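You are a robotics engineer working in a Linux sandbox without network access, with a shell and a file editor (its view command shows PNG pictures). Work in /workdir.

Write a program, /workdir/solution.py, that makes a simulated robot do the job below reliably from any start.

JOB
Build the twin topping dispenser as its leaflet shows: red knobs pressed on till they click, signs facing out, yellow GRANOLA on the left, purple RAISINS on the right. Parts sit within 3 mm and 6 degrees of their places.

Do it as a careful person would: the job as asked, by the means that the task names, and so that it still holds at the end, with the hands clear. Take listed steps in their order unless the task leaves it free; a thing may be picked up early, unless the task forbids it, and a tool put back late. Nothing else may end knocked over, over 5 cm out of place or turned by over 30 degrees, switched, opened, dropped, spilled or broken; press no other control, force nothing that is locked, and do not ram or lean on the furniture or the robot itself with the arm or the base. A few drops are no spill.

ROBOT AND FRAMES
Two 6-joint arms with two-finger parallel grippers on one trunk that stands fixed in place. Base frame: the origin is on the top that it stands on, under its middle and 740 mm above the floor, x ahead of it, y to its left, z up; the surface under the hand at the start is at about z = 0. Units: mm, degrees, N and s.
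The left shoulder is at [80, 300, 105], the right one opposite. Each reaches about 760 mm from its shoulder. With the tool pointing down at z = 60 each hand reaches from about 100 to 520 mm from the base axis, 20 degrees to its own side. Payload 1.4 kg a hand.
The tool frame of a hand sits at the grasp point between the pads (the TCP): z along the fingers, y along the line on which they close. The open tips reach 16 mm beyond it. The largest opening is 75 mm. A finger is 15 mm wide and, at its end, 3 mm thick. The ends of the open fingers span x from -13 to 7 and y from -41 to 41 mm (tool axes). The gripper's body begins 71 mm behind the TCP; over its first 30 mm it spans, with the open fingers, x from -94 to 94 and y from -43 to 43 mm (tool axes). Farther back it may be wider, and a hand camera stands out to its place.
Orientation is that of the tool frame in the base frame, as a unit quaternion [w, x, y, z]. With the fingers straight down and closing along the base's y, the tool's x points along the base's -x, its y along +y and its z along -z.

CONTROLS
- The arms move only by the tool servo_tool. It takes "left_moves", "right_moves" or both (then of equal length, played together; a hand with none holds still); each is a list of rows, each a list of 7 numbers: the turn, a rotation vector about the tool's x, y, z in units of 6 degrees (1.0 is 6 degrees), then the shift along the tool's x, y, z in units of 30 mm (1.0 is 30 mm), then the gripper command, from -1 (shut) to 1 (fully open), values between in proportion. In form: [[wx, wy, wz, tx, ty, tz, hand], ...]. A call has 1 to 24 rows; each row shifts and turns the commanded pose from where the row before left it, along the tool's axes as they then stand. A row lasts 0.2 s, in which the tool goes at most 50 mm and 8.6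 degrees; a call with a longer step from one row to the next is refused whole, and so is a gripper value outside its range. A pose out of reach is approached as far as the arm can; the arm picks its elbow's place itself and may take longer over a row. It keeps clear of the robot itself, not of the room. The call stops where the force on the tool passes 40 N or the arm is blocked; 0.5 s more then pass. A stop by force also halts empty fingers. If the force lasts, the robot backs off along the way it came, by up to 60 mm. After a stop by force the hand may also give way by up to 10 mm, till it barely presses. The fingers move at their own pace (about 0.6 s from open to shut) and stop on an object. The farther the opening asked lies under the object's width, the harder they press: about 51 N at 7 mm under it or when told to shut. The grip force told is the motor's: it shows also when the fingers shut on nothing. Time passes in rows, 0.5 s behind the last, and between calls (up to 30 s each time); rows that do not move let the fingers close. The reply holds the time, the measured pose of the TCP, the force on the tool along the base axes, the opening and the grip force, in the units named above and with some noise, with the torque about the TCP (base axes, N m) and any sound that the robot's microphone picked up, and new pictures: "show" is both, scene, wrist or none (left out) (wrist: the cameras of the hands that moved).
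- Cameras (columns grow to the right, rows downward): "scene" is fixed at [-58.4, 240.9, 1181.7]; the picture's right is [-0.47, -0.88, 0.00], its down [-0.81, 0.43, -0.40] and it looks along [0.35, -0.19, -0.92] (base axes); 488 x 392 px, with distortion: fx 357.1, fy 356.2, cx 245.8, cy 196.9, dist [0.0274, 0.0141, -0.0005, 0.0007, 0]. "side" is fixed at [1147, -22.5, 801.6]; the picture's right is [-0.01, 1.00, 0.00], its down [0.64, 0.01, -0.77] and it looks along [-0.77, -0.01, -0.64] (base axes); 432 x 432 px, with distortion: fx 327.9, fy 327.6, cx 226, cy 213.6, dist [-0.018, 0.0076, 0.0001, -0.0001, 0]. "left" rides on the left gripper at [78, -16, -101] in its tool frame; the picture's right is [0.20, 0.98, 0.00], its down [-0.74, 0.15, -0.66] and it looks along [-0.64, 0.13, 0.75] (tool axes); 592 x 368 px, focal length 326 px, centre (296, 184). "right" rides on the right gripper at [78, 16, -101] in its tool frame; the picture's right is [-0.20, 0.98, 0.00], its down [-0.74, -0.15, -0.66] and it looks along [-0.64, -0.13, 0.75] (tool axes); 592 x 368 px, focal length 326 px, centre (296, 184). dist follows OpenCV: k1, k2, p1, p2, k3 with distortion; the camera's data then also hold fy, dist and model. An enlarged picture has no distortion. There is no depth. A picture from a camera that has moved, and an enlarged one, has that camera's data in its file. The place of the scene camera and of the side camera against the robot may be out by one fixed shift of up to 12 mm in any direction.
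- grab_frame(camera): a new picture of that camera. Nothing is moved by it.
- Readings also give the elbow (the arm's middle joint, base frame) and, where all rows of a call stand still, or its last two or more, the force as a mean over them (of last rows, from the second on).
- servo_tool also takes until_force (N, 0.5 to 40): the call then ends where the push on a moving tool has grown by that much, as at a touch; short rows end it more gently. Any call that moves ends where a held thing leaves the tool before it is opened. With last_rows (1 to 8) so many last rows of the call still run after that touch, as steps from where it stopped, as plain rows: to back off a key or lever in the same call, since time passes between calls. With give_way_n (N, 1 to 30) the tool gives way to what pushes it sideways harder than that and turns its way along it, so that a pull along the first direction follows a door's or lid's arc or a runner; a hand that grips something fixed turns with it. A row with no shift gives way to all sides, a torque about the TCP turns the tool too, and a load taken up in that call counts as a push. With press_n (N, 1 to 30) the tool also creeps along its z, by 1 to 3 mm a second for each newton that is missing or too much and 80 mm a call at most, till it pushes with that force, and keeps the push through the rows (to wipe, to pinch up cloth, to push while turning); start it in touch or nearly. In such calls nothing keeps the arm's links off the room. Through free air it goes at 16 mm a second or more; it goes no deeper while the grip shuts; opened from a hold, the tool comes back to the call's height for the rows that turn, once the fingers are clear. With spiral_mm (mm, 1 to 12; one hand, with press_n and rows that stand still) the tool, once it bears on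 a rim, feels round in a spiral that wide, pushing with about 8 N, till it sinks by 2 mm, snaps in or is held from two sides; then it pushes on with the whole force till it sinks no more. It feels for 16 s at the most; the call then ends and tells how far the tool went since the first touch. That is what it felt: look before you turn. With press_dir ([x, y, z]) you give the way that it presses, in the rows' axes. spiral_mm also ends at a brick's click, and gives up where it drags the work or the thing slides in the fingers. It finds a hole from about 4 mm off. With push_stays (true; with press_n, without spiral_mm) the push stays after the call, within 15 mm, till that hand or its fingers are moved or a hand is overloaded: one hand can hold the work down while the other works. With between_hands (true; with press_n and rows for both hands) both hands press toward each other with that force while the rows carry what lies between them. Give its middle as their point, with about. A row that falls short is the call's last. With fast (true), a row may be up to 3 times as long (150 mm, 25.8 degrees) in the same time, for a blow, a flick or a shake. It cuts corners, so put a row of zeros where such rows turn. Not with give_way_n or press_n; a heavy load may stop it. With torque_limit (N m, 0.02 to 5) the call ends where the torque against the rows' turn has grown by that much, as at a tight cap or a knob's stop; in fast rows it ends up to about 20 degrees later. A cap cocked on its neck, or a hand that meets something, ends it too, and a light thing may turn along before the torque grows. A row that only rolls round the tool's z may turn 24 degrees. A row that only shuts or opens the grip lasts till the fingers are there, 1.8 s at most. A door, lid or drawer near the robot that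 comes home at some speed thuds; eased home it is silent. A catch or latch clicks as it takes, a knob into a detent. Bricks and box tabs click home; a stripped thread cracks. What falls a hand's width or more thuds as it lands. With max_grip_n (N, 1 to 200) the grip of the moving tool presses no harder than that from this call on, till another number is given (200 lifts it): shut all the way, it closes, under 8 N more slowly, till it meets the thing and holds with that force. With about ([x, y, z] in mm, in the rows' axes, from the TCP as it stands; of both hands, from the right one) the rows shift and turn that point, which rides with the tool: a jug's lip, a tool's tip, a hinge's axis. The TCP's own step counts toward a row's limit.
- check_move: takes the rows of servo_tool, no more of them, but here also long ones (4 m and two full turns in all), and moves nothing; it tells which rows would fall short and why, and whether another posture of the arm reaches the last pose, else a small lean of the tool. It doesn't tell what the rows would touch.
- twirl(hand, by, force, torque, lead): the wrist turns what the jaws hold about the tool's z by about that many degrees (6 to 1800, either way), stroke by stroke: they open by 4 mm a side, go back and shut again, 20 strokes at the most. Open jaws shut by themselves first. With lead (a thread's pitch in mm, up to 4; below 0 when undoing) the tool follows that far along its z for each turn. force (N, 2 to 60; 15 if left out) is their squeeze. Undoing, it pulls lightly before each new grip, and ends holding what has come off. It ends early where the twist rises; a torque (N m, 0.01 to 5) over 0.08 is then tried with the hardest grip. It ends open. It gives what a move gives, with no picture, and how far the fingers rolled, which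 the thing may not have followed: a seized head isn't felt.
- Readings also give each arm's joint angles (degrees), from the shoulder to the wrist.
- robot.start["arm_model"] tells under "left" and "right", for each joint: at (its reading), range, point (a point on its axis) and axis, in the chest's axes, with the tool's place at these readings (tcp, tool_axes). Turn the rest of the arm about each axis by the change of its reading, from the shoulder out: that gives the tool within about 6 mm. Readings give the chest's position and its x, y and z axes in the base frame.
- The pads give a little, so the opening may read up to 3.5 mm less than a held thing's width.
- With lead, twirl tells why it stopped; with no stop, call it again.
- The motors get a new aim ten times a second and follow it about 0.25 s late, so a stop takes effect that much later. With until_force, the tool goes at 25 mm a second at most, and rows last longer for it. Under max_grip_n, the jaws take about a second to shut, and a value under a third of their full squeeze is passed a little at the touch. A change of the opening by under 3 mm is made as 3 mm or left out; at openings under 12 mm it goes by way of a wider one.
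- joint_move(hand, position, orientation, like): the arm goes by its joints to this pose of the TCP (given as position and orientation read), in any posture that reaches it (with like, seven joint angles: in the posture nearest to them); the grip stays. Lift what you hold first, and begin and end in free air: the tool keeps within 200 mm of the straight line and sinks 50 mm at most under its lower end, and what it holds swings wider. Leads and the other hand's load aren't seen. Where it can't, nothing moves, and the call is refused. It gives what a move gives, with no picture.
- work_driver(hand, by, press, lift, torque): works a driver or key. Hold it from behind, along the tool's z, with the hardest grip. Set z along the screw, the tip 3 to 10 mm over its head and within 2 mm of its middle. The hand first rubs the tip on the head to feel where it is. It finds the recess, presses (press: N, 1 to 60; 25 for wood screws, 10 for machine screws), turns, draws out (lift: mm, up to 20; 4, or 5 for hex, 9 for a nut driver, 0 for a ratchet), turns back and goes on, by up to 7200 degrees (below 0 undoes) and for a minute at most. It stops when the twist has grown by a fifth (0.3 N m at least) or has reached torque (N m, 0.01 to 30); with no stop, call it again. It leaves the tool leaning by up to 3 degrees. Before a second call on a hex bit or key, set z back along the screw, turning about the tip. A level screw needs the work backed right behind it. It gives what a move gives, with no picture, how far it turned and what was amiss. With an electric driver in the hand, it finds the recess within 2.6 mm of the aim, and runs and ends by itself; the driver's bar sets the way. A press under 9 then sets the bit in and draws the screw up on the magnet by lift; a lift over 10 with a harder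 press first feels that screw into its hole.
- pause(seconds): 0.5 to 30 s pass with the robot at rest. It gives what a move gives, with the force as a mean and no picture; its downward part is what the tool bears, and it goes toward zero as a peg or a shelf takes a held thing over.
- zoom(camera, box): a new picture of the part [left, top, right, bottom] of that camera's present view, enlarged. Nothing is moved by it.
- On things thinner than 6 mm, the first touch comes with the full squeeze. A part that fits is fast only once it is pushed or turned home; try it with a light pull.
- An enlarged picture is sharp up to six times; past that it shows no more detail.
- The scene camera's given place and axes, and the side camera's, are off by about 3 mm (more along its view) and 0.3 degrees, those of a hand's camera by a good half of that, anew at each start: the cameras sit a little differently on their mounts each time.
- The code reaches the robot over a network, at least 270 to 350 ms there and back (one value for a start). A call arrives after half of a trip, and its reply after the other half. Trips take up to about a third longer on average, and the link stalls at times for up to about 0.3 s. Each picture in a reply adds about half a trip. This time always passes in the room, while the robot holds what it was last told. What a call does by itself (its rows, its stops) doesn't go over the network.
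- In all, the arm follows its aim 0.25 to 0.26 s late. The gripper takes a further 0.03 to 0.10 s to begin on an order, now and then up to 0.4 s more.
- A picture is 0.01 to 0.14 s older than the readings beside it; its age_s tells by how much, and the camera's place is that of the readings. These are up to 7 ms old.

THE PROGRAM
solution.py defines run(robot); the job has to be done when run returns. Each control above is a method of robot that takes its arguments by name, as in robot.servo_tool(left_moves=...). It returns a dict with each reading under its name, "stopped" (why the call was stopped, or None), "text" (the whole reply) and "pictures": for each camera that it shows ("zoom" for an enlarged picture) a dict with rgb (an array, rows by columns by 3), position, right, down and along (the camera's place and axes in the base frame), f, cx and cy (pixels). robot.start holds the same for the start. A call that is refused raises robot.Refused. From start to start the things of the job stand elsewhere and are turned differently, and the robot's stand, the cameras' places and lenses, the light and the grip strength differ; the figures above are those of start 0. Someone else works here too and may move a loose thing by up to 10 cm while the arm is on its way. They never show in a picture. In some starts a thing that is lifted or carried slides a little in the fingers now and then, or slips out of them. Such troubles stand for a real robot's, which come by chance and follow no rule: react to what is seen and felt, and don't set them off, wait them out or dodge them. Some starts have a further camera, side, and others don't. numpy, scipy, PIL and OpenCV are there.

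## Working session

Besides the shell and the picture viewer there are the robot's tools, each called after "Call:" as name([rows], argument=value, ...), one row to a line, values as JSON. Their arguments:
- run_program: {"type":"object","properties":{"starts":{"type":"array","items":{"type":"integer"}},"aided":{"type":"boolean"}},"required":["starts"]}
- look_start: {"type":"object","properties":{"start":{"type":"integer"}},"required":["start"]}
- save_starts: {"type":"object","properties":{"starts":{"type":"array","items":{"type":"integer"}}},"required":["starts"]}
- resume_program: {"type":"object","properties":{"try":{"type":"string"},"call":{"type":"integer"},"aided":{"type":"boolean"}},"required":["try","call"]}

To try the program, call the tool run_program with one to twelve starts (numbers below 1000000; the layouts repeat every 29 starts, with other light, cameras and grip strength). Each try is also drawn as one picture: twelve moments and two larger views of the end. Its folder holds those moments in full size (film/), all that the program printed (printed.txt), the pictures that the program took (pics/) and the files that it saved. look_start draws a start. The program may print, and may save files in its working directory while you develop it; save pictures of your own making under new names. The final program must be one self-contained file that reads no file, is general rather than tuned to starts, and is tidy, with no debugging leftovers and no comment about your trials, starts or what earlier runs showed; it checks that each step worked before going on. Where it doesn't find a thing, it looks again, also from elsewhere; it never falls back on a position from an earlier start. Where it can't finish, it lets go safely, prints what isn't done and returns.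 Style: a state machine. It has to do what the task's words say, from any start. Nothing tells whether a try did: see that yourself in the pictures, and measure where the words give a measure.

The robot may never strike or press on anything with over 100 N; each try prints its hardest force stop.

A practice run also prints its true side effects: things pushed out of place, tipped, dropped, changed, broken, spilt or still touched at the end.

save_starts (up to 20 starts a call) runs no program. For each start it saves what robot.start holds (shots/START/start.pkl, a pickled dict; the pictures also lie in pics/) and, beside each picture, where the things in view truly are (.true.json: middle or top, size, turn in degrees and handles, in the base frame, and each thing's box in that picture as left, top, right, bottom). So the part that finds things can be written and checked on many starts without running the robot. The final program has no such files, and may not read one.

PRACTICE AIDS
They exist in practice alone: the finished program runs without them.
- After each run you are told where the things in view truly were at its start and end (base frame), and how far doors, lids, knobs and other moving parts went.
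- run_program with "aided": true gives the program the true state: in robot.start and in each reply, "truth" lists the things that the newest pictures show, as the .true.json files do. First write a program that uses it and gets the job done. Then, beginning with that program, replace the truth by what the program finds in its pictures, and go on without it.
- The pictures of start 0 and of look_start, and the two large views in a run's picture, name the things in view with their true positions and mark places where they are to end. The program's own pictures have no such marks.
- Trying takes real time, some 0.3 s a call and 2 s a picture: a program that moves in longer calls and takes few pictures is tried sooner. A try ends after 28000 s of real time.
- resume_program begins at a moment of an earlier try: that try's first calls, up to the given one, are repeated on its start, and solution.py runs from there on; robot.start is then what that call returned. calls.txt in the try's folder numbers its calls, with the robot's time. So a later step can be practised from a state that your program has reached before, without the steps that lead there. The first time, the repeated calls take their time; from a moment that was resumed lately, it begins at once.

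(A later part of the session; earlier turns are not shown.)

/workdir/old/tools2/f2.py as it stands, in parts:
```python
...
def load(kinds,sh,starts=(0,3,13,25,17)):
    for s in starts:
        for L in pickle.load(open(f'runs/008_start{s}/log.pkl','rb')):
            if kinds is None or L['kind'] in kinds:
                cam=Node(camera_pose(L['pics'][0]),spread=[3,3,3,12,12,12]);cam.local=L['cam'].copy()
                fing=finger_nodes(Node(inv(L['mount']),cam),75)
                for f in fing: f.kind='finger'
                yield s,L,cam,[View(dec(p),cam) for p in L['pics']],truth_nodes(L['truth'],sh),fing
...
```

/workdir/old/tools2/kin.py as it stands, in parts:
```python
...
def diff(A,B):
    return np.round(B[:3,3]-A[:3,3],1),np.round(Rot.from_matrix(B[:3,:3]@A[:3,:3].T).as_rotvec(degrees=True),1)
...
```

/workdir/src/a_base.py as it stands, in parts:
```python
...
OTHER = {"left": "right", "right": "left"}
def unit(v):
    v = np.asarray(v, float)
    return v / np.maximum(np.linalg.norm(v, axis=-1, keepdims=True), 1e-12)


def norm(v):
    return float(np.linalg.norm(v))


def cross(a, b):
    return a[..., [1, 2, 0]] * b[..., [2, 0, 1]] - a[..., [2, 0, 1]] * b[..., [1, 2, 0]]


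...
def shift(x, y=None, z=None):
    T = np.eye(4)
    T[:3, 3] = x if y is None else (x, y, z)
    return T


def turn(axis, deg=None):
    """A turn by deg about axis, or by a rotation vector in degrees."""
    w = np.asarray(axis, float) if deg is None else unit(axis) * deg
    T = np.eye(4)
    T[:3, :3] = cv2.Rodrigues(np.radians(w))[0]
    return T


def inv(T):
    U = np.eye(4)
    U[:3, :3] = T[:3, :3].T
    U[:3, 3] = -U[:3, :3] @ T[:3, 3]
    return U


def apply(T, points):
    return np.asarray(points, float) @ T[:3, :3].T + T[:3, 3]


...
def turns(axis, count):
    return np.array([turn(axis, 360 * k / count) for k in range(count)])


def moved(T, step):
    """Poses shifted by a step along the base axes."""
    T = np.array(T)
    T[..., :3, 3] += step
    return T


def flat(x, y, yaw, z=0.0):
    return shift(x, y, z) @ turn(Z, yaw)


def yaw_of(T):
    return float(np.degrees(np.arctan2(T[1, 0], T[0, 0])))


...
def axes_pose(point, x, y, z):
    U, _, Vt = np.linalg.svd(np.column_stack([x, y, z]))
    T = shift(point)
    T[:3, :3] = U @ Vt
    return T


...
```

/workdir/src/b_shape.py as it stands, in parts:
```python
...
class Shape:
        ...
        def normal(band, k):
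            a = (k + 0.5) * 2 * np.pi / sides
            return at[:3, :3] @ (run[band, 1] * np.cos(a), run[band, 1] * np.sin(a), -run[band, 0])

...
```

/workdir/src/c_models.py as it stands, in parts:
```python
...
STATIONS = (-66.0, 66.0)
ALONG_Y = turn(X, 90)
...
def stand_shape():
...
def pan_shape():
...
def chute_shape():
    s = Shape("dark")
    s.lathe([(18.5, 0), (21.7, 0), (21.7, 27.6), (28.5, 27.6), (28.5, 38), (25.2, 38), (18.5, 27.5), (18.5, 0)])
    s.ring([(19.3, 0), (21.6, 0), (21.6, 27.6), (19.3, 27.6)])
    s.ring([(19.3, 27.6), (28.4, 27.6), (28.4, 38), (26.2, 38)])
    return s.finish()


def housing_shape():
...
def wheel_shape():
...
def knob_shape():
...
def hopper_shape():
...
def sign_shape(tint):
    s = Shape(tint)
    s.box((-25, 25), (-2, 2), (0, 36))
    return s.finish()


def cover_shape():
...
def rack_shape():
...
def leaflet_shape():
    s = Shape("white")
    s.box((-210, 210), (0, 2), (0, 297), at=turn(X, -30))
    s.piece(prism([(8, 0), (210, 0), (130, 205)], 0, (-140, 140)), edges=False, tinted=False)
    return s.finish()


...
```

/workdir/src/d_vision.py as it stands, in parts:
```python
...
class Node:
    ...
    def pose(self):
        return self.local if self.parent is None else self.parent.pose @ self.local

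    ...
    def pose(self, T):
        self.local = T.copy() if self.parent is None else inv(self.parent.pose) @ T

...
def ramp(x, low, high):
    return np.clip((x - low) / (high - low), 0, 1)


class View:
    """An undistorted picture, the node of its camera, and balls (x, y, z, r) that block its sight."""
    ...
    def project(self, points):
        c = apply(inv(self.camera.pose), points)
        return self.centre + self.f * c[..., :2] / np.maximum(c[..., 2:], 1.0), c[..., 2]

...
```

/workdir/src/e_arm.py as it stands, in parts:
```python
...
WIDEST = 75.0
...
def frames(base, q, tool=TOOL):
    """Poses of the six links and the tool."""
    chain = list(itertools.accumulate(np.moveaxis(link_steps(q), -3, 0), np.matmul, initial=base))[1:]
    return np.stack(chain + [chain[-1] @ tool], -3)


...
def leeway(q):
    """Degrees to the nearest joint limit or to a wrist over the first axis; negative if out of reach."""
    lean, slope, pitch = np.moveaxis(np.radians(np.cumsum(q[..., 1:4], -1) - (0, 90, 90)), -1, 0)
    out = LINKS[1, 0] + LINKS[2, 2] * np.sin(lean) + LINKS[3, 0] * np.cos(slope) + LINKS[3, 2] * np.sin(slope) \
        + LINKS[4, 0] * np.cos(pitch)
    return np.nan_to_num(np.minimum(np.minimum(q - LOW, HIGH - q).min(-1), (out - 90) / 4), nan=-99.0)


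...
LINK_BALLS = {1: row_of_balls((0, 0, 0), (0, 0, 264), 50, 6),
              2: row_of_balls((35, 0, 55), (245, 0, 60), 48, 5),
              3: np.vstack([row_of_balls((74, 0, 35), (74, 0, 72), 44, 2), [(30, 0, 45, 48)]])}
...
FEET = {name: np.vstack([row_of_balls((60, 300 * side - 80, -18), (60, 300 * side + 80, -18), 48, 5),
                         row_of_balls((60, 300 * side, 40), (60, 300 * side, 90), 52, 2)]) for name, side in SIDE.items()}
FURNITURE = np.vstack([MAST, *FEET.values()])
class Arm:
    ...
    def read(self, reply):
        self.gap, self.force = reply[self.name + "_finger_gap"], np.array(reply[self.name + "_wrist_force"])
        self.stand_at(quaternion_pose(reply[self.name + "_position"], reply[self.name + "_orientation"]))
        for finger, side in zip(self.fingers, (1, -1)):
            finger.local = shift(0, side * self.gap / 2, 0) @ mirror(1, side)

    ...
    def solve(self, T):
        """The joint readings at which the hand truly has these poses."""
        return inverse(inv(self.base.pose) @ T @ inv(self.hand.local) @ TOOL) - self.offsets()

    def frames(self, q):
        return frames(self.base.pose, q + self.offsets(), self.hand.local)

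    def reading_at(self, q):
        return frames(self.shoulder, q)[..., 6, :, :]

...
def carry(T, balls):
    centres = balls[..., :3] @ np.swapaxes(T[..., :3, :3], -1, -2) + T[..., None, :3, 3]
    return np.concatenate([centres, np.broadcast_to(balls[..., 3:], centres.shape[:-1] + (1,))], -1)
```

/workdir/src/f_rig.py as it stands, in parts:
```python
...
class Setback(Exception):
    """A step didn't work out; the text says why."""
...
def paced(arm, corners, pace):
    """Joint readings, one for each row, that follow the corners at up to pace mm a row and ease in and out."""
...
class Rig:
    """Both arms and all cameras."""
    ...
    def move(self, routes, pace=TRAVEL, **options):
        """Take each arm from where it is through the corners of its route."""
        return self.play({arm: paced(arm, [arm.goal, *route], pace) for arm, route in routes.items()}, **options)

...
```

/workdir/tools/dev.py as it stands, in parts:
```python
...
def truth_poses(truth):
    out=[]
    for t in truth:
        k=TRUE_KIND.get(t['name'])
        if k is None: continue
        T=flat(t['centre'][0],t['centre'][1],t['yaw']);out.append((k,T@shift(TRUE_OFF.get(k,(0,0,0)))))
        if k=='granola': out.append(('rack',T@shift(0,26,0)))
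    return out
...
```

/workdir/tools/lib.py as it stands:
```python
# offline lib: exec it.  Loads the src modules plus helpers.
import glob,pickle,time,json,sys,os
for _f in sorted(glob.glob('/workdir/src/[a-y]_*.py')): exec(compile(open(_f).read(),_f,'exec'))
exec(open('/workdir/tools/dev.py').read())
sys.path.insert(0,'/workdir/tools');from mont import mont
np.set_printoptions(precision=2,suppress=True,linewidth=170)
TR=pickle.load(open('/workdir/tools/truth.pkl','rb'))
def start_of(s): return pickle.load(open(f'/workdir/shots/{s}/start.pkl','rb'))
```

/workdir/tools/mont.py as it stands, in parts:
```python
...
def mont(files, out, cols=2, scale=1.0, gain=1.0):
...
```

View /workdir/v/a.png

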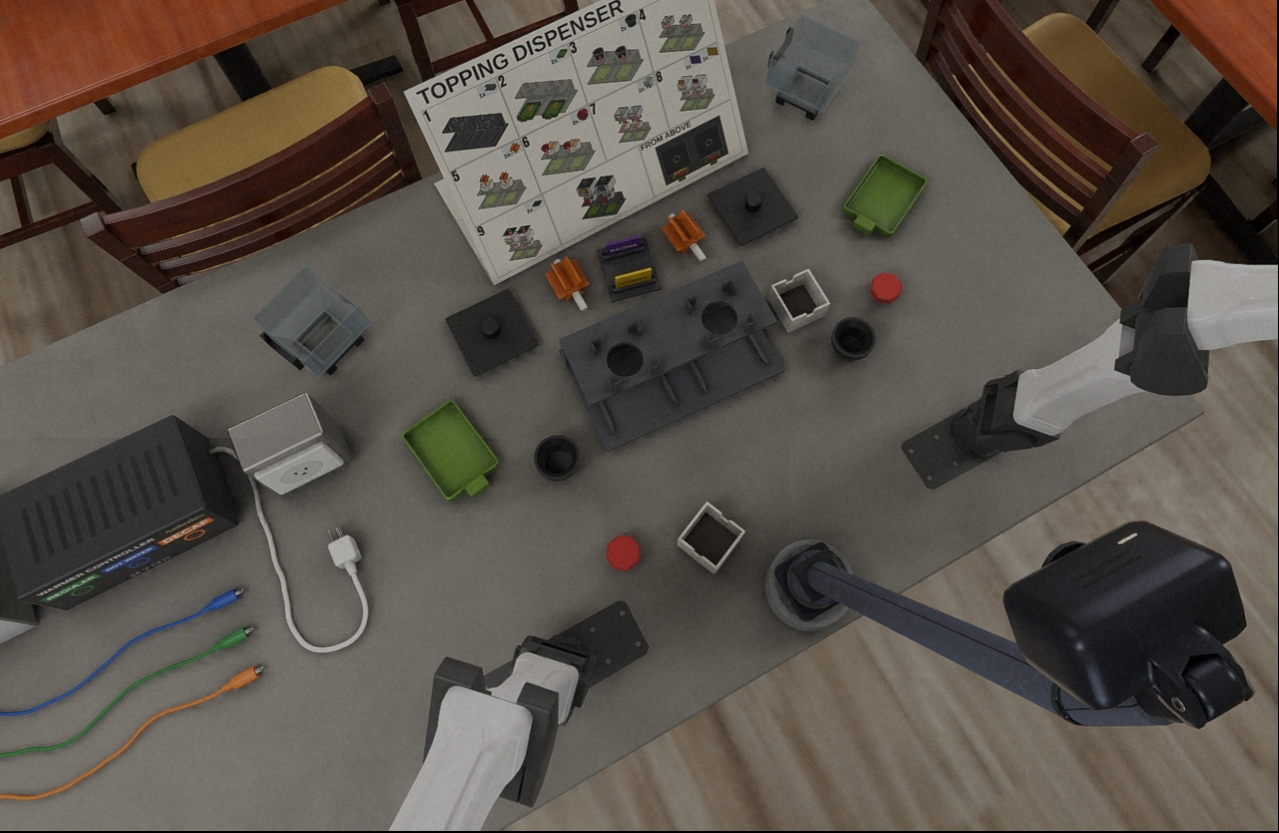

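```bash
cd /workdir && df -h . | tail -1 && cat > src/g_kinds.py <<'E'


# ---------------------------------------------------------------- how each kind of part is held and put in

PAD = np.array([-2.0, 0.0, 8.0])


def pinch(point, axis, width, cost=0.0, depth=PAD[2]):
    """Holds (tool pose in the part, width, cost) that close along an axis on a point, from all around that axis."""
    axis = unit(axis)
    first = unit(cross(axis, X if abs(axis[2]) > 0.9 else Z))
    frame = axes_pose(point, first, axis, cross(first, axis))
    return [(frame @ flip @ lean @ shift(-PAD[0], 0, -depth), width, cost) for flip in turns(Z, 2) for lean in turns(Y, 30)]


def upward(*heights):
    return [(0, 0, h) for h in heights]


class Kind:
    """The way lists offsets from the seat: free air first, then where the part is lined up, last the seat.
    A part may be let go as high as its drops above the seat, where the base part already guides it."""

    def __init__(self, name, shape, symmetry=None, holds=(), seat=None, base=None, way=(), drops=(0,), rests=(), grip=200):
        self.name, self.shape, self.seat, self.base, self.drops, self.grip = name, shape, seat, base, drops, grip
        self.symmetry = np.eye(4)[None] if symmetry is None else symmetry
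        self.way = np.array(way, float)
        self.rests = [moved(R, -Z * apply(R, shape.hull)[:, 2].min()) for R in (np.eye(4), *rests)]
        twins = {min(map(tuple, (self.symmetry @ hold[0] + 1e-4).round(1).reshape(-1, 16))): hold for hold in holds}
        self.holds = list(twins.values())

    def twin(self, pose, like):
        """Of the poses that look the same as this one, the one nearest to like."""
        twins = pose @ self.symmetry
        return twins[np.argmax((twins[:, :3, :3] * like[:3, :3]).sum((1, 2)))]


def make_kinds():
    quarters = turns(Z, 4)[:, :3, :3]
    pan = pinch((0, -62.5, 12), X, 27.2) + pinch((0, 53.2, 10), Y, 2.4, 1) \
        + [h for x in (-38.8, 38.8) for h in pinch((x, 0, 10), X, 2.4, 1)]
    wheel = pinch((0, 0, 17), X, 24.6) + pinch((0, -41, 0), X, 10, 1.5)
    hopper = [h for R in quarters for h in pinch(R @ (46.75, 0, 94), R @ X, 2.5)]
    sign = pinch((0, 0, 29), Y, 4) + pinch((0, 0, 27), X, 50, 0.5)
    cover = [h for a in range(0, 90, 15) for h in pinch((0, 0, 22), turn(Z, a)[:3, 0], 23.4)]
    signs = [Kind(name, sign_shape(tint), None, sign, shift(0, -51, 187.4), "hopper", upward(58, 31.5, 22, 0), (6, 11, 16, 20))
             for name, tint in (("granola", "yellow"), ("raisins", "purple"))]
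    kinds = [
        Kind("stand", stand_shape()), Kind("rack", rack_shape(), turns(Z, 2)), Kind("leaflet", leaflet_shape()),
        Kind("pan", pan_shape(), None, pan, shift(0, -13.2, 9), None,
             [(0, -100, 38), (0, -7, 38), (0, -7, 10), (0, -7, 0.5), (0, 0, 0)]),
        Kind("chute", chute_shape(), turns(Z, 24), pinch((0, 0, 33), X, 57), shift(0, 0, 57.4), None,
             upward(62, 31, 22, 0), (0, 6, 11, 16)),
        Kind("housing", housing_shape(), turns(Z, 2), pinch((0, 0, 28), X, 58) + pinch((0, 0, 22), Y, 58, 1),
             shift(0, 0, 95.4), None, upward(45, 16, 6, 0), (0, 3)),
        Kind("wheel", wheel_shape(), turns(Y, 6), wheel, shift(0, 0, 127.6), "housing", upward(58, 31, 19.5, 7, 0), (0, 3)),
        Kind("knob", knob_shape(), turns(Z, 24), pinch((0, 0, 22), X, 40.8) + pinch((0, 0, 22), X, 40.8, 0.5, 12),
             shift(0, -32, 127.6) @ ALONG_Y, "wheel", [(0, -50, 0), (0, -24, 0), (0, -15, 0), (0, 0, 0)]),
        Kind("hopper", hopper_shape(), None, hopper, shift(0, 0, 123.4), "housing", upward(42, 15.5, 5, 0), (0,)),
        *signs,
        Kind("cover", cover_shape(), turns(Z, 4), cover, shift(0, 0, 222.4), "hopper", upward(35, 10, 2, 0), (0, 2))]
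    return {kind.name: kind for kind in kinds}


STEPS = (("pan", "pan"), ("chute", "chute"), ("housing", "housing"), ("wheel", "wheel"), ("knob", "knob"),
         ("hopper", "hopper"), ("granola", "raisins"), ("cover", "cover"))


class Thing(Node):
    """A thing that lies on the table, rides in a hand, or sits at a station of the stand."""

    def __init__(self, kind, pose):
        super().__init__(pose, shape=kind.shape)
        self.kind, self.station, self.relays = kind, None, 0

    def ride_on(self, parent, pose):
        self.parent = parent
        self.pose = pose

    @property
    def middle(self):
        return apply(self.pose, self.shape.middle)
E
cat > src/h_plan.py <<'E'


# ---------------------------------------------------------------- room, routes and holds

ROOMY = 45.0
CLUTTER_HEIGHT = 170.0
STAND_OFF = 60.0
LIFT = np.array(upward(50, 6, 0), float)
VIA_POSTURES = np.array([(-10, 85, 60), (-15, 68, 55), (-25, 55, 45), (10, 55, 55), (-45, 92, 75)], float)


def ball_gaps(balls, others):
    """For each ball, the gap to the nearest of the other balls."""
    a, b = balls[..., :3], others[..., :3]
    square = (a ** 2).sum(-1)[..., None] - 2 * a @ np.swapaxes(b, -1, -2) + (b ** 2).sum(-1)[..., None, :]
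    return (np.sqrt(np.maximum(square, 0)) - others[..., None, :, 3]).min(-1) - balls[..., 3]


def thing_gaps(balls, things):
    """For each ball, the gap to the nearest of the things, up to ROOMY."""
    rows = balls.reshape(-1, 4)
    gap, size = np.full(len(rows), ROOMY), (rows[:, :3] ** 2).sum(1)
    for thing in things:
        middle = thing.middle
        near = np.flatnonzero(size - 2 * rows[:, :3] @ middle + middle @ middle < (thing.shape.radius + ROOMY + rows[:, 3]) ** 2)
        if len(near):
            distance = thing.shape.distance(apply(inv(thing.pose), rows[near, :3]))
            gap[near] = np.minimum(gap[near], distance - rows[near, 3])
    return gap.reshape(balls.shape[:-1])


def skin_balls(shape):
    return np.c_[shape.skin, np.zeros(len(shape.skin))]


def backward(tools, out=Z):
    """The direction in which an open hand comes away from a hold."""
    return unit(out - tools[..., :3, 2])


def spare(width, letting_go=False):
    """The opening with which a hand comes to or leaves a thing of this width."""
    return np.clip(width + (9 if letting_go else 18), 14, WIDEST)


class Bench:
    """What stands on the table, and how much room that leaves to the arms."""

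    def __init__(self, rig):
        self.rig, self.kinds, self.things = rig, make_kinds(), []
        self.random = np.random.default_rng(0)
        self.border = None

    def all(self, name):
        return [t for t in self.things if t.kind.name == name]

    @property
    def stand(self):
        return self.all("stand")[0]

    def fence(self):
        """The things and the robot's feet span the part of the table where nothing else stands."""
        points = np.vstack([FURNITURE[:, :3]] + [apply(t.pose, t.shape.hull) for t in self.things])
        self.border = ConvexHull(points[:, :2]).equations

    def outside(self, points):
        return (points[..., :2] @ self.border[:, :2].T + self.border[:, 2]).max(-1) - 25

    def clutter_gaps(self, balls):
        return np.maximum(-self.outside(balls), balls[..., 2] - CLUTTER_HEIGHT) - balls[..., 3]

    def body_gaps(self, arm, balls):
        """For each posture, the gap between the arm and the rest of the robot, leaving out the other arm."""
        hand, upper = balls[..., :-LINK_COUNT:3, :], balls[..., -LINK_COUNT:, :][..., :len(LINK_BALLS[1]), :]
        return np.min([ball_gaps(hand, FURNITURE).min(-1), ball_gaps(hand, upper).min(-1) + 15,
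                       ball_gaps(balls[..., -LINK_COUNT:, :], MAST).min(-1)], axis=0)

    def room(self, arm, q):
        """For each posture, the least gap around the arm and its load as things now stand."""
        balls = arm.balls(q, arm.opening if arm.load is None else arm.gap)
        other = self.rig.arms[OTHER[arm.name]]
        if arm.load is not None:
            balls = np.concatenate([carry(arm.frames(q)[..., 6, :, :] @ arm.load.local, skin_balls(arm.load.shape)), balls], -2)
        gaps = np.minimum(thing_gaps(balls, [t for t in self.things if t is not arm.load]), balls[..., 2] - balls[..., 3])
        gaps = np.minimum(gaps, np.maximum(self.clutter_gaps(balls) + 20, 12))
        neighbour = ball_gaps(balls[..., ::2, :], other.balls(other.q, other.gap)[::2]).min(-1) - 15
        return np.min([gaps.min(-1), self.body_gaps(arm, balls), neighbour], axis=0)

    def route(self, arm, goal):
        """Corners in joint space that lead the arm to the goal with room to spare."""
        start = arm.goal
        ends = self.room(arm, np.array([start, goal]))
        routes = [[goal]]
        for via, a, b in itertools.product(VIA_POSTURES, (0, 0.3, 0.6, 1), (0, 0.3, 0.6, 1)):
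            lifted = [q + share * (np.r_[q[0], via, q[4:]] - q) for q, share in ((start, a), (goal, b)) if share]
            routes += [lifted + [goal]] if lifted else []
        routes.sort(key=lambda r: np.linalg.norm(np.diff([start, *r], axis=0), axis=1).sum())
        for pool in (routes, self.random.permutation(np.array([r for r in routes if len(r) == 3] * 3))):
            best = (-12.0, None)
            for corners in pool:
                if pool is not routes:
                    corners[:2] += self.random.normal(0, (15, 12, 12, 20, 30, 40), (2, 6))
                q = paced(arm, [start, *corners], 22)
                way = np.cumsum(np.linalg.norm(np.diff(arm.reading_at(np.vstack([start, q]))[:, :3, 3], axis=0), axis=1))
                need = np.minimum(np.minimum(ends[0] + 0.15 * way, ends[1] + 0.15 * (way[-1] - way)) - 2, 26)
                if leeway(q).min() > min(leeway(start), leeway(goal), 2) - 0.5:
                    room = self.room(arm, q)
                    if (room - need).min() > 0:
                        return list(corners)
                    if (room - need).min() > best[0] and room.min() > min(ends.min() - 1, 8):
                        best = (room - need).min(), list(corners)
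            if best[1]:
                return best[1]
        raise Setback(f"the {arm.name} arm finds no free way")

    def seat(self, kind, station):
        """Where a part belongs, following the part that it sits on."""
        place = self.stand.pose @ shift(STATIONS[station], 0, 0)
        for base in self.all(kind.base):
            if base.station == station:
                own = base.kind.twin(base.pose, place @ base.kind.seat) @ inv(base.kind.seat)
                at = apply(own, kind.seat[:3, 3])
                if base.kind.name != "wheel":
                    place = place @ turn(Z, yaw_of(inv(place) @ own))
                return moved(place @ kind.seat, at - apply(place, kind.seat[:3, 3]))
        return place @ kind.seat

    def free_spots(self, thing, count=7):
        """Spots on the table, far apart, with room for the thing and a hand."""
        grid = np.array([(x, y, 25, 0) for x in range(100, 561, 20) for y in range(-640, 641, 20)], float)
        others = [t for t in self.things if t is not thing]
        size = 0.8 * thing.shape.radius + norm(thing.shape.middle[:2])
        gap = np.min([thing_gaps(grid + (0, 0, 0, size), others), ball_gaps(grid, FURNITURE) - size - 25,
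                      -self.outside(grid) - size], axis=0)
        spots = []
        worth = np.where(gap > 12, gap, -999)
        while len(spots) < count and worth.max() > -500:
            middle = 1 if len(spots) < 4 else 0.1
            spots.append(grid[np.argmax(worth - middle * 0.25 * np.abs(grid[:, 1]) - 0.1 * np.abs(grid[:, 0] - 300)), :2])
            worth[np.linalg.norm(grid[:, :2] - spots[-1], axis=1) < 90] = -999
        return spots


class Site:
    """A place where a thing may be taken or left. For each arm and hold it tells the cost, the twin pose of the
    thing that suits best, and how far above the place the hand lets go."""

    def __init__(self, bench, thing, holds, pose=None, station=None):
        kind = thing.kind
        self.bench, self.thing, self.station = bench, thing, station
        self.pose = pose if station is None else bench.seat(kind, station)
        self.way = LIFT if station is None else kind.way @ bench.stand.pose[:3, :3].T
        self.out = Z if station is None else unit(self.way[-3] - self.way[-2])
        drops = np.array((0,) if station is None else kind.drops, float)
        poses, widths, costs = (np.array(c) for c in zip(*holds))
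        twin, drop, hold = np.indices((len(kind.symmetry), len(drops), len(holds))).reshape(3, -1)
        tools = self.pose @ kind.symmetry[twin] @ poses[hold]
        total = np.array([self.rate(arm, tools, widths[hold], drops[drop], hold) for arm in bench.rig.arms.values()])
        total = (total + 0.5 * costs[hold] + 0.08 * drops[drop]).reshape(2, -1, len(holds))
        self.cost, best = total.min(1), total.argmin(1)
        self.twin, self.drop = kind.symmetry[best // len(drops)], drops[best % len(drops)]

    def rate(self, arm, tools, widths, drops, holds):
        bench, seated = self.bench, self.station is not None
        held = moved(tools, drops[:, None] * self.out)
        index = np.flatnonzero(tools[:, 2, 2] < 0.3)
        index = index[leeway(arm.solve(held[index])) > 3]
        away = backward(tools[index], self.out)
        stops = [held[index]] + [moved(held[index], d * away) for d in (12, 30, STAND_OFF)] \
            + [moved(tools[index], offset) for offset in self.way[:-2]]
        q = arm.solve(np.stack(stops, 1))
        least = leeway(q).min(1)
        sight = apply(inv(arm.mount), (self.pose[:3, 3] - tools[index, :3, 3])[:, None] @ tools[index, :3, :3])[:, 0]
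        cost = (np.maximum(18 - least, 0) / 10) ** 2 + 3 * ramp(np.abs(sight[:, 1]) / sight[:, 2].clip(1), 0.4, 0.8) ** 2 \
            + (q[:, 0, 5] / 130) ** 2 + (q[:, 0, 4] / 110) ** 2
        others = [t for t in bench.things if t is not self.thing]
        opening = spare(widths[index], seated)
        keep = least > 3
        for part in (slice(0, 1), slice(1, None)):
            if part.start:
                keep &= best_few(np.where(keep, cost + 0.08 * drops[index], np.inf), holds[index], 4)
            index, q, cost, opening = index[keep], q[keep], cost[keep], opening[keep]
            balls = arm.balls(q[:, part], np.broadcast_to(opening[:, None], q[:, part].shape[:2]))
            slack = np.minimum(balls[..., 3], 14) / 2
            gap = (thing_gaps(balls, others) - slack).min((1, 2), initial=99)
            gap = np.minimum(gap, bench.body_gaps(arm, balls).min(1) - 3)
            floor = (balls[..., 2] - balls[..., 3] - slack).min((1, 2), initial=99)
            own = balls[:, :4 - part.start, :-LINK_COUNT]
            local = apply(inv(self.pose), own[..., :3] - (drops[index, None] * self.out)[:, None, None])
            fits = (self.thing.shape.distance(local) - own[..., 3]).min((1, 2), initial=99) > 0.7
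            cost += 0.7 * (np.maximum(8 - gap, 0) / 5) ** 2 + 1.5 * ramp(-bench.clutter_gaps(balls).min((1, 2), initial=99), 0, 80)
            keep = (gap > 0.5) & (floor > 1) & fits
        total = np.full(len(tools), np.inf)
        total[index[keep]] = cost[keep]
        return total


def best_few(cost, groups, count):
    """Which costs are among the lowest few of their group."""
    order = np.lexsort((cost, groups))
    rank = np.arange(len(order)) - np.searchsorted(groups[order], groups[order])
    return (rank < count)[np.argsort(order)]


class Move:
    """One arm takes a thing with one hold at one site and leaves it at another."""

    def __init__(self, cost, source, target, side, number, holds):
        self.cost, self.thing, self.target = cost, target.thing, target
        self.arm = list(target.bench.rig.arms.values())[side]
        self.hold, self.width = holds[number][:2]
        self.twin, self.drop = target.twin[side, number], target.drop[side, number]
        if source is not None:
            self.hold = source.twin[side, number] @ self.hold


RELAY_COST = 4.0


def plan_move(bench, thing, station, carrier=None, width=None, patience=6.0):
    """The first move that brings the thing to its seat, by way of the table if it has to be taken anew."""
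    holds = thing.kind.holds if carrier is None else [(inv(thing.local), width, 0.0)]
    source = Site(bench, thing, holds, thing.pose) if carrier is None else None
    taking = source.cost if source else np.array([[0 if arm is carrier else np.inf] for arm in bench.rig.arms.values()])

    def best_move(target, rest):
        total = taking + target.cost[:, :len(taking.T)] + rest
        return Move(total.min(), source, target, *np.unravel_index(total.argmin(), total.shape), holds)

    seat = Site(bench, thing, holds, station=station)
    direct = best_move(seat, 0)
    penalty = RELAY_COST * (1 + thing.relays)
    if direct.cost < patience + penalty - RELAY_COST:
        return direct
    if carrier is not None:
        holds = holds + thing.kind.holds
        seat = Site(bench, thing, holds, station=station)
    relays = []
    for rest in thing.kind.rests:
        period = 360 / max(np.isclose((rest @ thing.kind.symmetry @ inv(rest))[:, 2, 2], 1).sum(), 1)
        relays += [Site(bench, thing, holds, flat(x, y, yaw) @ rest) for x, y in bench.free_spots(thing)
                   for yaw in np.arange(0, period - 1, 45 if period > 180 else 30)]
    if not relays:
        return direct
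    costs = np.array([site.cost.ravel() for site in relays])
    rest = (costs + seat.cost.ravel()).min(1) + penalty
    hops = np.array([(costs + row).min(1) for row in costs]) + penalty
    for _ in range(2):
        rest = np.minimum(rest, (hops + rest).min(1))
    return min([direct] + [best_move(site, value) for site, value in zip(relays, rest)], key=lambda move: move.cost)
E
python - <<'E'
p='/workdir/src/e_arm.py';s=open(p).read()
s=s.replace('''MAST =''','''LINK_COUNT = sum(len(balls) for balls in LINK_BALLS.values())
MAST =''')
open(p,'w').write(s)
E
cat > tools/t3.py <<'E'
exec(open('/workdir/tools/lib.py').read())
class R:
    Refused=Exception
_K=make_kinds();make_kinds=lambda:_K
def bench_of(s):
    r=R();r.start=start_of(s);rig=Rig(r);b=Bench(rig)
    for k,T in truth_poses(TR[s]): b.things.append(Thing(b.kinds[k],T))
    y=(b.all('cover')[0].pose[1,3]+b.all('cover')[1].pose[1,3])/2
    b.things.append(Thing(b.kinds['leaflet'],flat(552,y,-90)));b.fence();return b
def tilt(T): return np.degrees(np.arccos(-T[2,2]))
def simulate(s,only=None):
    b=bench_of(s);line='%2d '%s;t0=time.time()
    for step in STEPS:
        for st,name in enumerate(step):
            loose=[t for t in b.all(name) if t.station is None]
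            if not loose: loose=[t for t in b.all(name)];loose=[Thing(loose[0].kind,first[name])];b.things+=loose
            S=b.seat(loose[0].kind,st);th=min(loose,key=lambda t:(-1 if st==0 else 1)*np.dot(t.middle,b.stand.pose[:3,0]) *-1)
            if st==0: first={name:th.pose}
            txt=''
            for k in range(4):
                if only and name not in only: break
                m=plan_move(b,th,st)
                if not np.isfinite(m.cost): txt+='XXX';break
                txt+=m.arm.name[0]
                if m.target.station is not None: txt+='%.0f'%m.cost+('d%d'%m.drop if m.drop else '');break
                th.pose=m.target.pose;th.relays+=1
            th.pose=S;th.station=st;line+=(name[:3]+':' if st==0 else '/')+txt if txt else ''
        line+=' '
    print(line,'%.0fs'%(time.time()-t0),flush=True)
if __name__=='__main__':
    print({k:len(v.holds) for k,v in _K.items()})
    for s in eval(sys.argv[1]): simulate(s,sys.argv[2:] or None)
E
python tools/t3.py 'range(4)'
```

```text
/dev/vda        252G  2.1G   80G   3% /
{'stand': 0, 'rack': 0, 'leaflet': 0, 'pan': 240, 'chute': 30, 'housing': 60, 'wheel': 90, 'knob': 60, 'hopper': 240, 'granola': 120, 'raisins': 120, 'cover': 180}
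 0 pan:XXX/XXX chu:l2d16/l2d16 hou:l0/r2 whe:XXX/XXX kno:r1/r1 hop:ll4/r7 gra:XXX/XXX cov:l1/r1  9s
 1 pan:XXX/XXX chu:r2d16/r3d16 hou:r2/r2 whe:XXX/XXX kno:l0/l0 hop:rr2/XXX gra:XXX/XXX cov:XXX/XXX  14s
 2 pan:XXX/XXX chu:r1d16/r2d16 hou:l0/rr0 whe:rr1/r3 kno:l1/l1 hop:l3/rr2 gra:XXX/XXX cov:r2/r2  6s
 3 pan:XXX/XXX chu:r2d16/r2d16 hou:l0/l0 whe:l1/l1 kno:l1/XXX hop:l5/rr1 gra:XXX/XXX cov:l1/r1  5s
```

```bash
cd /workdir && cat > tools/t4.py <<'E'
import sys;A=sys.argv[1:]
__name__='x';exec(open('/workdir/tools/t3.py').read())
src=open('/workdir/src/h_plan.py').read()
src=src.replace("            keep = (gap > 0.5) & (floor > 1) & fits\n","            keep = (gap > 0.5) & (floor > 1) & fits\n            print('   ',arm.name,part.start,len(keep),'gap',(gap>.5).sum(),'%.1f'%gap.max(initial=-99),'floor',(floor>1).sum(),'fits',fits.sum(),'gap&floor',((gap>.5)&(floor>1)).sum(),'all',keep.sum())\n")
exec(src)
s,name,st=int(A[0]),A[1],int(A[2]);b=bench_of(s)
for step in STEPS:
    if name in step and (st==0 or len(A)>3): break
    for k,n in enumerate(step):
        if name in step and k==st: break
        l=[t for t in b.all(n) if t.station is None] or [Thing(b.kinds[n],np.eye(4))]
        if l[0] not in b.things: b.things.append(l[0])
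        l[0].pose=b.seat(l[0].kind,k);l[0].station=k
    if name in step: break
for th in [t for t in b.all(name) if t.station is None]:
    print('source',th.pose[:3,3]);S=Site(b,th,th.kind.holds,th.pose)
    def show(S):
        for side in range(2):
            i=np.argsort(S.cost[side])[:8];i=i[np.isfinite(S.cost[side,i])]
            print('  ',['%d w%d z%s c%.1f d%d'%(j,th.kind.holds[j][1],(th.kind.holds[j][0][:3,2]*10).round().astype(int).tolist(),S.cost[side,j],S.drop[side,j]) for j in i])
    show(S)
print('seat');show(Site(b,th,th.kind.holds,station=st))
E
python tools/t4.py 0 pan 0; python tools/t4.py 0 wheel 0; python tools/t4.py 0 granola 0
```

```text
source [361.37 310.48   0.  ]
    left 0 37 gap 35 38.0 floor 5 fits 0 gap&floor 5 all 0
    left 1 0 gap 0 -99.0 floor 0 fits 0 gap&floor 0 all 0
    right 0 7 gap 1 12.6 floor 0 fits 0 gap&floor 0 all 0
    right 1 0 gap 0 -99.0 floor 0 fits 0 gap&floor 0 all 0
   []
   []
source [ 409.86 -391.57    0.  ]
    left 0 6 gap 0 -9.3 floor 0 fits 0 gap&floor 0 all 0
    left 1 0 gap 0 -99.0 floor 0 fits 0 gap&floor 0 all 0
    right 0 42 gap 31 38.0 floor 7 fits 0 gap&floor 5 all 0
    right 1 0 gap 0 -99.0 floor 0 fits 0 gap&floor 0 all 0
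   []
   []
seat
    left 0 35 gap 0 -1.0 floor 24 fits 0 gap&floor 0 all 0
    left 1 0 gap 0 -99.0 floor 0 fits 0 gap&floor 0 all 0
    right 0 41 gap 3 2.6 floor 26 fits 0 gap&floor 3 all 0
    right 1 0 gap 0 -99.0 floor 0 fits 0 gap&floor 0 all 0
   []
   []
source [502.5  72.   20.6]
    left 0 60 gap 0 -4.0 floor 13 fits 37 gap&floor 0 all 0
    left 1 0 gap 0 -99.0 floor 0 fits 0 gap&floor 0 all 0
    right 0 68 gap 0 -15.7 floor 9 fits 42 gap&floor 0 all 0
    right 1 0 gap 0 -99.0 floor 0 fits 0 gap&floor 0 all 0
   []
   []
source [ 490.49 -103.45   20.6 ]
    left 0 73 gap 0 -14.4 floor 9 fits 46 gap&floor 0 all 0
    left 1 0 gap 0 -99.0 floor 0 fits 0 gap&floor 0 all 0
    right 0 54 gap 0 -1.3 floor 14 fits 34 gap&floor 0 all 0
    right 1 0 gap 0 -99.0 floor 0 fits 0 gap&floor 0 all 0
   []
   []
seat
    left 0 134 gap 29 4.3 floor 134 fits 70 gap&floor 29 all 29
    left 1 29 gap 29 13.8 floor 29 fits 19 gap&floor 29 all 19
    right 0 155 gap 24 4.2 floor 155 fits 84 gap&floor 24 all 24
    right 1 24 gap 24 13.1 floor 24 fits 16 gap&floor 24 all 16
   ['42 w24 z[0, 6, -8] c0.8 d0', '41 w24 z[0, 7, -7] c0.9 d0', '40 w24 z[0, 9, -5] c0.9 d3', '39 w24 z[0, 10, -3] c1.0 d3', '43 w24 z[0, 4, -9] c1.1 d0', '38 w24 z[0, 10, -1] c1.4 d3', '85 w10 z[0, 9, -5] c2.1 d0', '84 w10 z[0, 10, -3] c2.3 d0']
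   ['41 w24 z[0, 7, -7] c1.1 d0', '40 w24 z[0, 9, -5] c1.1 d3', '39 w24 z[0, 10, -3] c1.2 d3', '85 w10 z[0, 9, -5] c2.4 d0', '86 w10 z[0, 7, -7] c2.7 d0', '84 w10 z[0, 10, -3] c2.8 d0', '18 w24 z[0, 6, -8] c3.3 d3', '38 w24 z[0, 10, -1] c3.5 d3']
source [458.  -7.   4.]
    left 0 16 gap 5 11.2 floor 8 fits 16 gap&floor 4 all 4
    left 1 4 gap 4 19.6 floor 4 fits 4 gap&floor 4 all 4
    right 0 12 gap 1 6.2 floor 6 fits 12 gap&floor 1 all 1
    right 1 1 gap 1 13.8 floor 1 fits 1 gap&floor 1 all 1
   ['12 w4 z[6, 0, -8] c0.4 d0', '48 w4 z[6, 0, -8] c0.7 d0', '47 w4 z[4, 0, -9] c1.5 d0', '46 w4 z[2, 0, -10] c2.6 d0']
   ['43 w4 z[-4, 0, -9] c0.2 d0']
seat
    left 0 33 gap 0 0.3 floor 33 fits 33 gap&floor 0 all 0
    left 1 0 gap 0 -99.0 floor 0 fits 0 gap&floor 0 all 0
    right 0 23 gap 0 0.3 floor 23 fits 23 gap&floor 0 all 0
    right 1 0 gap 0 -99.0 floor 0 fits 0 gap&floor 0 all 0
   []
   []
```

```bash
cd /workdir && python - <<'E'
p='/workdir/src/g_kinds.py';s=open(p).read()
old=s[s.index('    pan = pinch('):s.index('    kinds = [')]
new='''    pan = pinch((0, -65.5, 16), X, 27.2, 0, 10) + pinch((0, 53.2, 13), Y, 2.4, 1, 10) \\
        + [h for x in (-38.8, 38.8) for h in pinch((x, 0, 13), X, 2.4, 1, 10)]
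    wheel = pinch((0, 0, 17), X, 24.6) + pinch((0, 0, 19), Y, 44, 0.5, 10) + pinch((0, -41, 0), X, 10, 1.5)
    hopper = [h for R in quarters for h in pinch(R @ (46.75, 0, 94), R @ X, 2.5)]
    sign = pinch((0, 0, 33), Y, 4, 0.5, 11) + pinch((0, 0, 32), X, 50, 0, 11)
    cover = [h for a in range(0, 90, 15) for h in pinch((0, 0, 23), turn(Z, a)[:3, 0], 23.4, 0, 9)]
    signs = [Kind(name, sign_shape(tint), None, sign, shift(0, -51, 187.4), "hopper", upward(58, 31.5, 23, 0), (15, 17, 19, 21))
             for name, tint in (("granola", "yellow"), ("raisins", "purple"))]
'''
s=s.replace(old,new);open(p,'w').write(s)
p='/workdir/tools/t4.py';s=open(p).read()
s=s.replace("exec(src)","""src=src.replace("            slack = np","            dbg(bench,arm,balls,others,part)\\n            slack = np")
def dbg(bench,arm,balls,others,part):
    if part.start or not len(balls): return
    sl=np.minimum(balls[...,3],14)/2
    G=np.array([(thing_gaps(balls,[t])-sl)[:,0] for t in others]);g=G.min((0,2));fl=(balls[...,2]-balls[...,3]-sl).min((1,2))>1
    for i in np.argsort(-np.where(fl,g,-999))[:3]:
        t,k=np.unravel_index(G[:,i].argmin(),G[:,i].shape);print('        ',others[t].kind.name,'ball',k,balls[i,0,k].round(),'%.1f'%g[i],'body %.0f'%bench.body_gaps(arm,balls[i])[0])
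exec(src)""");open(p,'w').write(s)
E
python tools/t3.py 'range(4)'; python tools/t4.py 0 wheel 0 | cut -c1-250|head -26; python tools/t4.py 1 cover 0| cut -c1-250
```

```text
{'stand': 0, 'rack': 0, 'leaflet': 0, 'pan': 240, 'chute': 30, 'housing': 60, 'wheel': 150, 'knob': 60, 'hopper': 240, 'granola': 120, 'raisins': 120, 'cover': 180}
 0 pan:l2/r6 chu:l2d16/l2d16 hou:l0/r2 whe:l2d3/r2d3 kno:r1/r1 hop:ll4/r7 gra:rr3d21/r4d21 cov:l0/r0  3s
 1 pan:l1/rl1 chu:r2d16/r3d16 hou:r2/r2 whe:rr1d3/r4d3 kno:l0/l0 hop:rr2/XXX gra:XXX/XXX cov:r1d2/XXX  9s
 2 pan:l4/XXX chu:r1d16/r2d16 hou:l0/rr0 whe:r3d3/r3 kno:l1/l1 hop:l3/rr2 gra:rl3d21/XXX cov:l0/r1  5s
 3 pan:ll1/XXX chu:r2d16/r2d16 hou:l0/l0 whe:l1/l1 kno:l1/XXX hop:l5/rr1 gra:rr4d21/lr4d21 cov:l0/r0  5s
source [502.5  72.   20.6]
         leaflet ball 31 [536.  75.  35.   2.] 27.8 body 210
         leaflet ball 2 [536.  77.  33.   2.] 27.1 body 209
         leaflet ball 2 [535.  75.  32.   2.] 26.7 body 210
    left 0 126 gap 24 27.8 floor 40 fits 76 gap&floor 21 all 16
    left 1 16 gap 16 33.3 floor 16 fits 16 gap&floor 16 all 16
         wheel ball 78 [487. -73.  56.  21.] -4.3 body 206
         raisins ball 78 [487. -57.  47.  21.] -6.3 body 206
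         chute ball 78 [359.  88.  53.  21.] -18.7 body 184
    right 0 97 gap 0 -4.3 floor 12 fits 58 gap&floor 0 all 0
    right 1 0 gap 0 -99.0 floor 0 fits 0 gap&floor 0 all 0
   ['67 w44 z[10, 0, 1] c0.6 d0', '72 w44 z[6, 0, -8] c0.6 d0', '77 w44 z[-4, 0, -9] c0.6 d0', '102 w44 z[-6, 0, -8] c1.0 d0', '107 w44 z[4, 0, -9] c1.2 d0', '108 w44 z[6, 0, -8] c1.3 d0', '96 w44 z[-10, 0, 3] c1.3 d0', '78 w44 z[-6, 0, -8] c1.5 d0']
   []
source [ 490.49 -103.45   20.6 ]
         granola ball 78 [467.  39.  57.  21.] -0.0 body 204
         wheel ball 78 [466.  56.  48.  21.] -12.0 body 206
         stand ball 82 [ 373. -120.   84.    9.] -14.4 body 170
    left 0 103 gap 0 -0.0 floor 12 fits 64 gap&floor 0 all 0
    left 1 0 gap 0 -99.0 floor 0 fits 0 gap&floor 0 all 0
         stand ball 62 [ 467. -204.  105.   17.] 38.0 body 212
         leaflet ball 33 [ 524. -106.   33.    2.] 36.9 body 210
         cover ball 78 [ 482. -243.   86.   21.] 31.4 body 211
    right 0 126 gap 30 38.0 floor 45 fits 74 gap&floor 25 all 17
    right 1 17 gap 17 38.0 floor 17 fits 17 gap&floor 17 all 17
   []
   ['97 w44 z[-10, 0, 1] c0.7 d0', '107 w44 z[4, 0, -9] c0.8 d0', '106 w44 z[2, 0, -10] c0.8 d0', '102 w44 z[-6, 0, -8] c0.8 d0', '101 w44 z[-7, 0, -7] c0.8 d0', '72 w44 z[6, 0, -8] c0.9 d0', '66 w44 z[10, 0, 3] c1.0 d0', '77 w44 z[-4, 0, -9] c1.0 d0
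source [ 484. -110.    0.]
         stand ball 62 [ 464. -137.  140.   17.] 38.0 body 193
         stand ball 62 [ 455. -114.  141.   17.] 38.0 body 199
         stand ball 62 [ 454. -107.  141.   17.] 38.0 body 202
    left 0 44 gap 43 38.0 floor 11 fits 35 gap&floor 11 all 11
    left 1 11 gap 11 38.0 floor 11 fits 11 gap&floor 11 all 11
         hopper ball 87 [ 147. -225.  232.   50.] 18.7 body 200
         hopper ball 87 [ 120. -267.  256.   50.] 14.9 body 207
         hopper ball 87 [ 119. -273.  257.   50.] 13.7 body 209
    right 0 95 gap 35 25.4 floor 59 fits 85 gap&floor 15 all 15
    right 1 15 gap 15 19.8 floor 15 fits 15 gap&floor 15 all 15
   ['132 w23 z[-5, 3, -8] c0.0 d0', '131 w23 z[-6, 4, -7] c0.0 d0', '102 w23 z[-4, 4, -8] c0.0 d0', '101 w23 z[-5, 5, -7] c0.0 d0', '161 w23 z[-7, 2, -7] c0.0 d0', '71 w23 z[-4, 6, -7] c0.1 d0', '162 w23 z[-6, 2, -8] c0.1 d0', '11 w23 z[0, 7, -7] c0.
   ['71 w23 z[-4, 6, -7] c0.0 d0', '101 w23 z[-5, 5, -7] c0.0 d0', '41 w23 z[-2, 7, -7] c0.0 d0', '11 w23 z[0, 7, -7] c0.1 d0', '161 w23 z[-7, 2, -7] c0.3 d0', '131 w23 z[-6, 4, -7] c0.5 d0', '138 w23 z[5, -3, -8] c0.8 d0', '108 w23 z[4, -4, -8] c0.9
source [ 485. -515.    0.]
    left 0 0 gap 0 -99.0 floor 0 fits 0 gap&floor 0 all 0
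    left 1 0 gap 0 -99.0 floor 0 fits 0 gap&floor 0 all 0
         hopper ball 87 [ 123. -336.  254.   50.] 4.0 body 225
         hopper ball 87 [ 126. -344.  252.   50.] -0.3 body 226
         hopper ball 87 [ 132. -354.  247.   50.] -9.7 body 227
    right 0 91 gap 2 5.8 floor 54 fits 82 gap&floor 1 all 1
    right 1 1 gap 1 10.1 floor 1 fits 1 gap&floor 1 all 1
   []
   ['161 w23 z[-7, 2, -7] c0.5 d0']
seat
         hopper ball 21 [ 357. -295.  251.    8.] 9.4 body 127
         hopper ball 21 [ 370. -297.  251.    8.] 9.3 body 141
         hopper ball 21 [ 357. -295.  249.    8.] 7.4 body 127
    left 0 14 gap 5 9.4 floor 14 fits 4 gap&floor 5 all 4
    left 1 4 gap 4 17.4 floor 4 fits 4 gap&floor 4 all 4
         hopper ball 36 [ 355. -364.  244.    2.] 26.6 body 126
         hopper ball 2 [ 354. -326.  239.    2.] 26.3 body 123
         hopper ball 5 [ 356. -325.  244.    2.] 26.2 body 131
    right 0 55 gap 31 26.6 floor 55 fits 51 gap&floor 31 all 31
    right 1 31 gap 29 29.1 floor 31 fits 31 gap&floor 29 all 29
   ['68 w23 z[-5, 9, -1] c0.3 d0', '38 w23 z[-3, 10, -1] c1.3 d0']
   ['11 w23 z[0, 7, -7] c0.0 d0', '41 w23 z[-2, 7, -7] c0.1 d0', '131 w23 z[-6, 4, -7] c0.1 d0', '130 w23 z[-7, 4, -5] c0.2 d0', '161 w23 z[-7, 2, -7] c0.3 d2', '100 w23 z[-6, 6, -5] c0.4 d0', '99 w23 z[-7, 7, -3] c0.4 d0', '12 w23 z[0, 6, -8] c1.0 d
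```

```bash
cd /workdir && cat > tools/t5.py <<'E'
import sys;A=sys.argv[1:]
__name__='x';exec(open('/workdir/tools/t3.py').read())
def circ(im,v,balls,sc,col):
    P,d=v.project(balls[:,:3])
    for p,dd,b in zip(P,d,balls):
        if dd>b[3]: cv2.circle(im,(int((p[0]+.5)*sc),int((p[1]+.5)*sc)),int(sc*v.f*b[3]/dd),col,1)
ims=[]
# hand pictures of run 008 that show the other arm, and fixed views
for s,cam in ((0,'side'),(2,'side'),(5,'scene'),(3,'scene')):
    r=R();r.start=start_of(s);rig=Rig(r)
    if cam not in r.start['pictures']: continue
    v=View(r.start['pictures'][cam],rig.cameras[cam]);a=rig.arms['right']
    sc=4;im=cv2.resize(v.rgb[...,::-1],None,fx=sc,fy=sc,interpolation=cv2.INTER_CUBIC);im=(255*(im/255.)**.7).astype(np.uint8)
    b=a.balls(a.q,75);circ(im,v,b[-LINK_COUNT:],sc,(0,255,255));circ(im,v,b[62:-LINK_COUNT],sc,(255,0,255));circ(im,v,FEET['right'],sc,(0,255,0))
    P=v.project(b[:,:3])[0]*sc;c=(P.min(0)+P.max(0))/2;x,y=np.clip(c-(200,260),0,None).astype(int);ims.append(im[y:y+520,x:x+400])
mont(ims,'v/a.png',4)
E
python tools/t5.py; ls runs/006_start0/*.png runs/003_start0/pics/*.png | wc -l
```

```text
81
```

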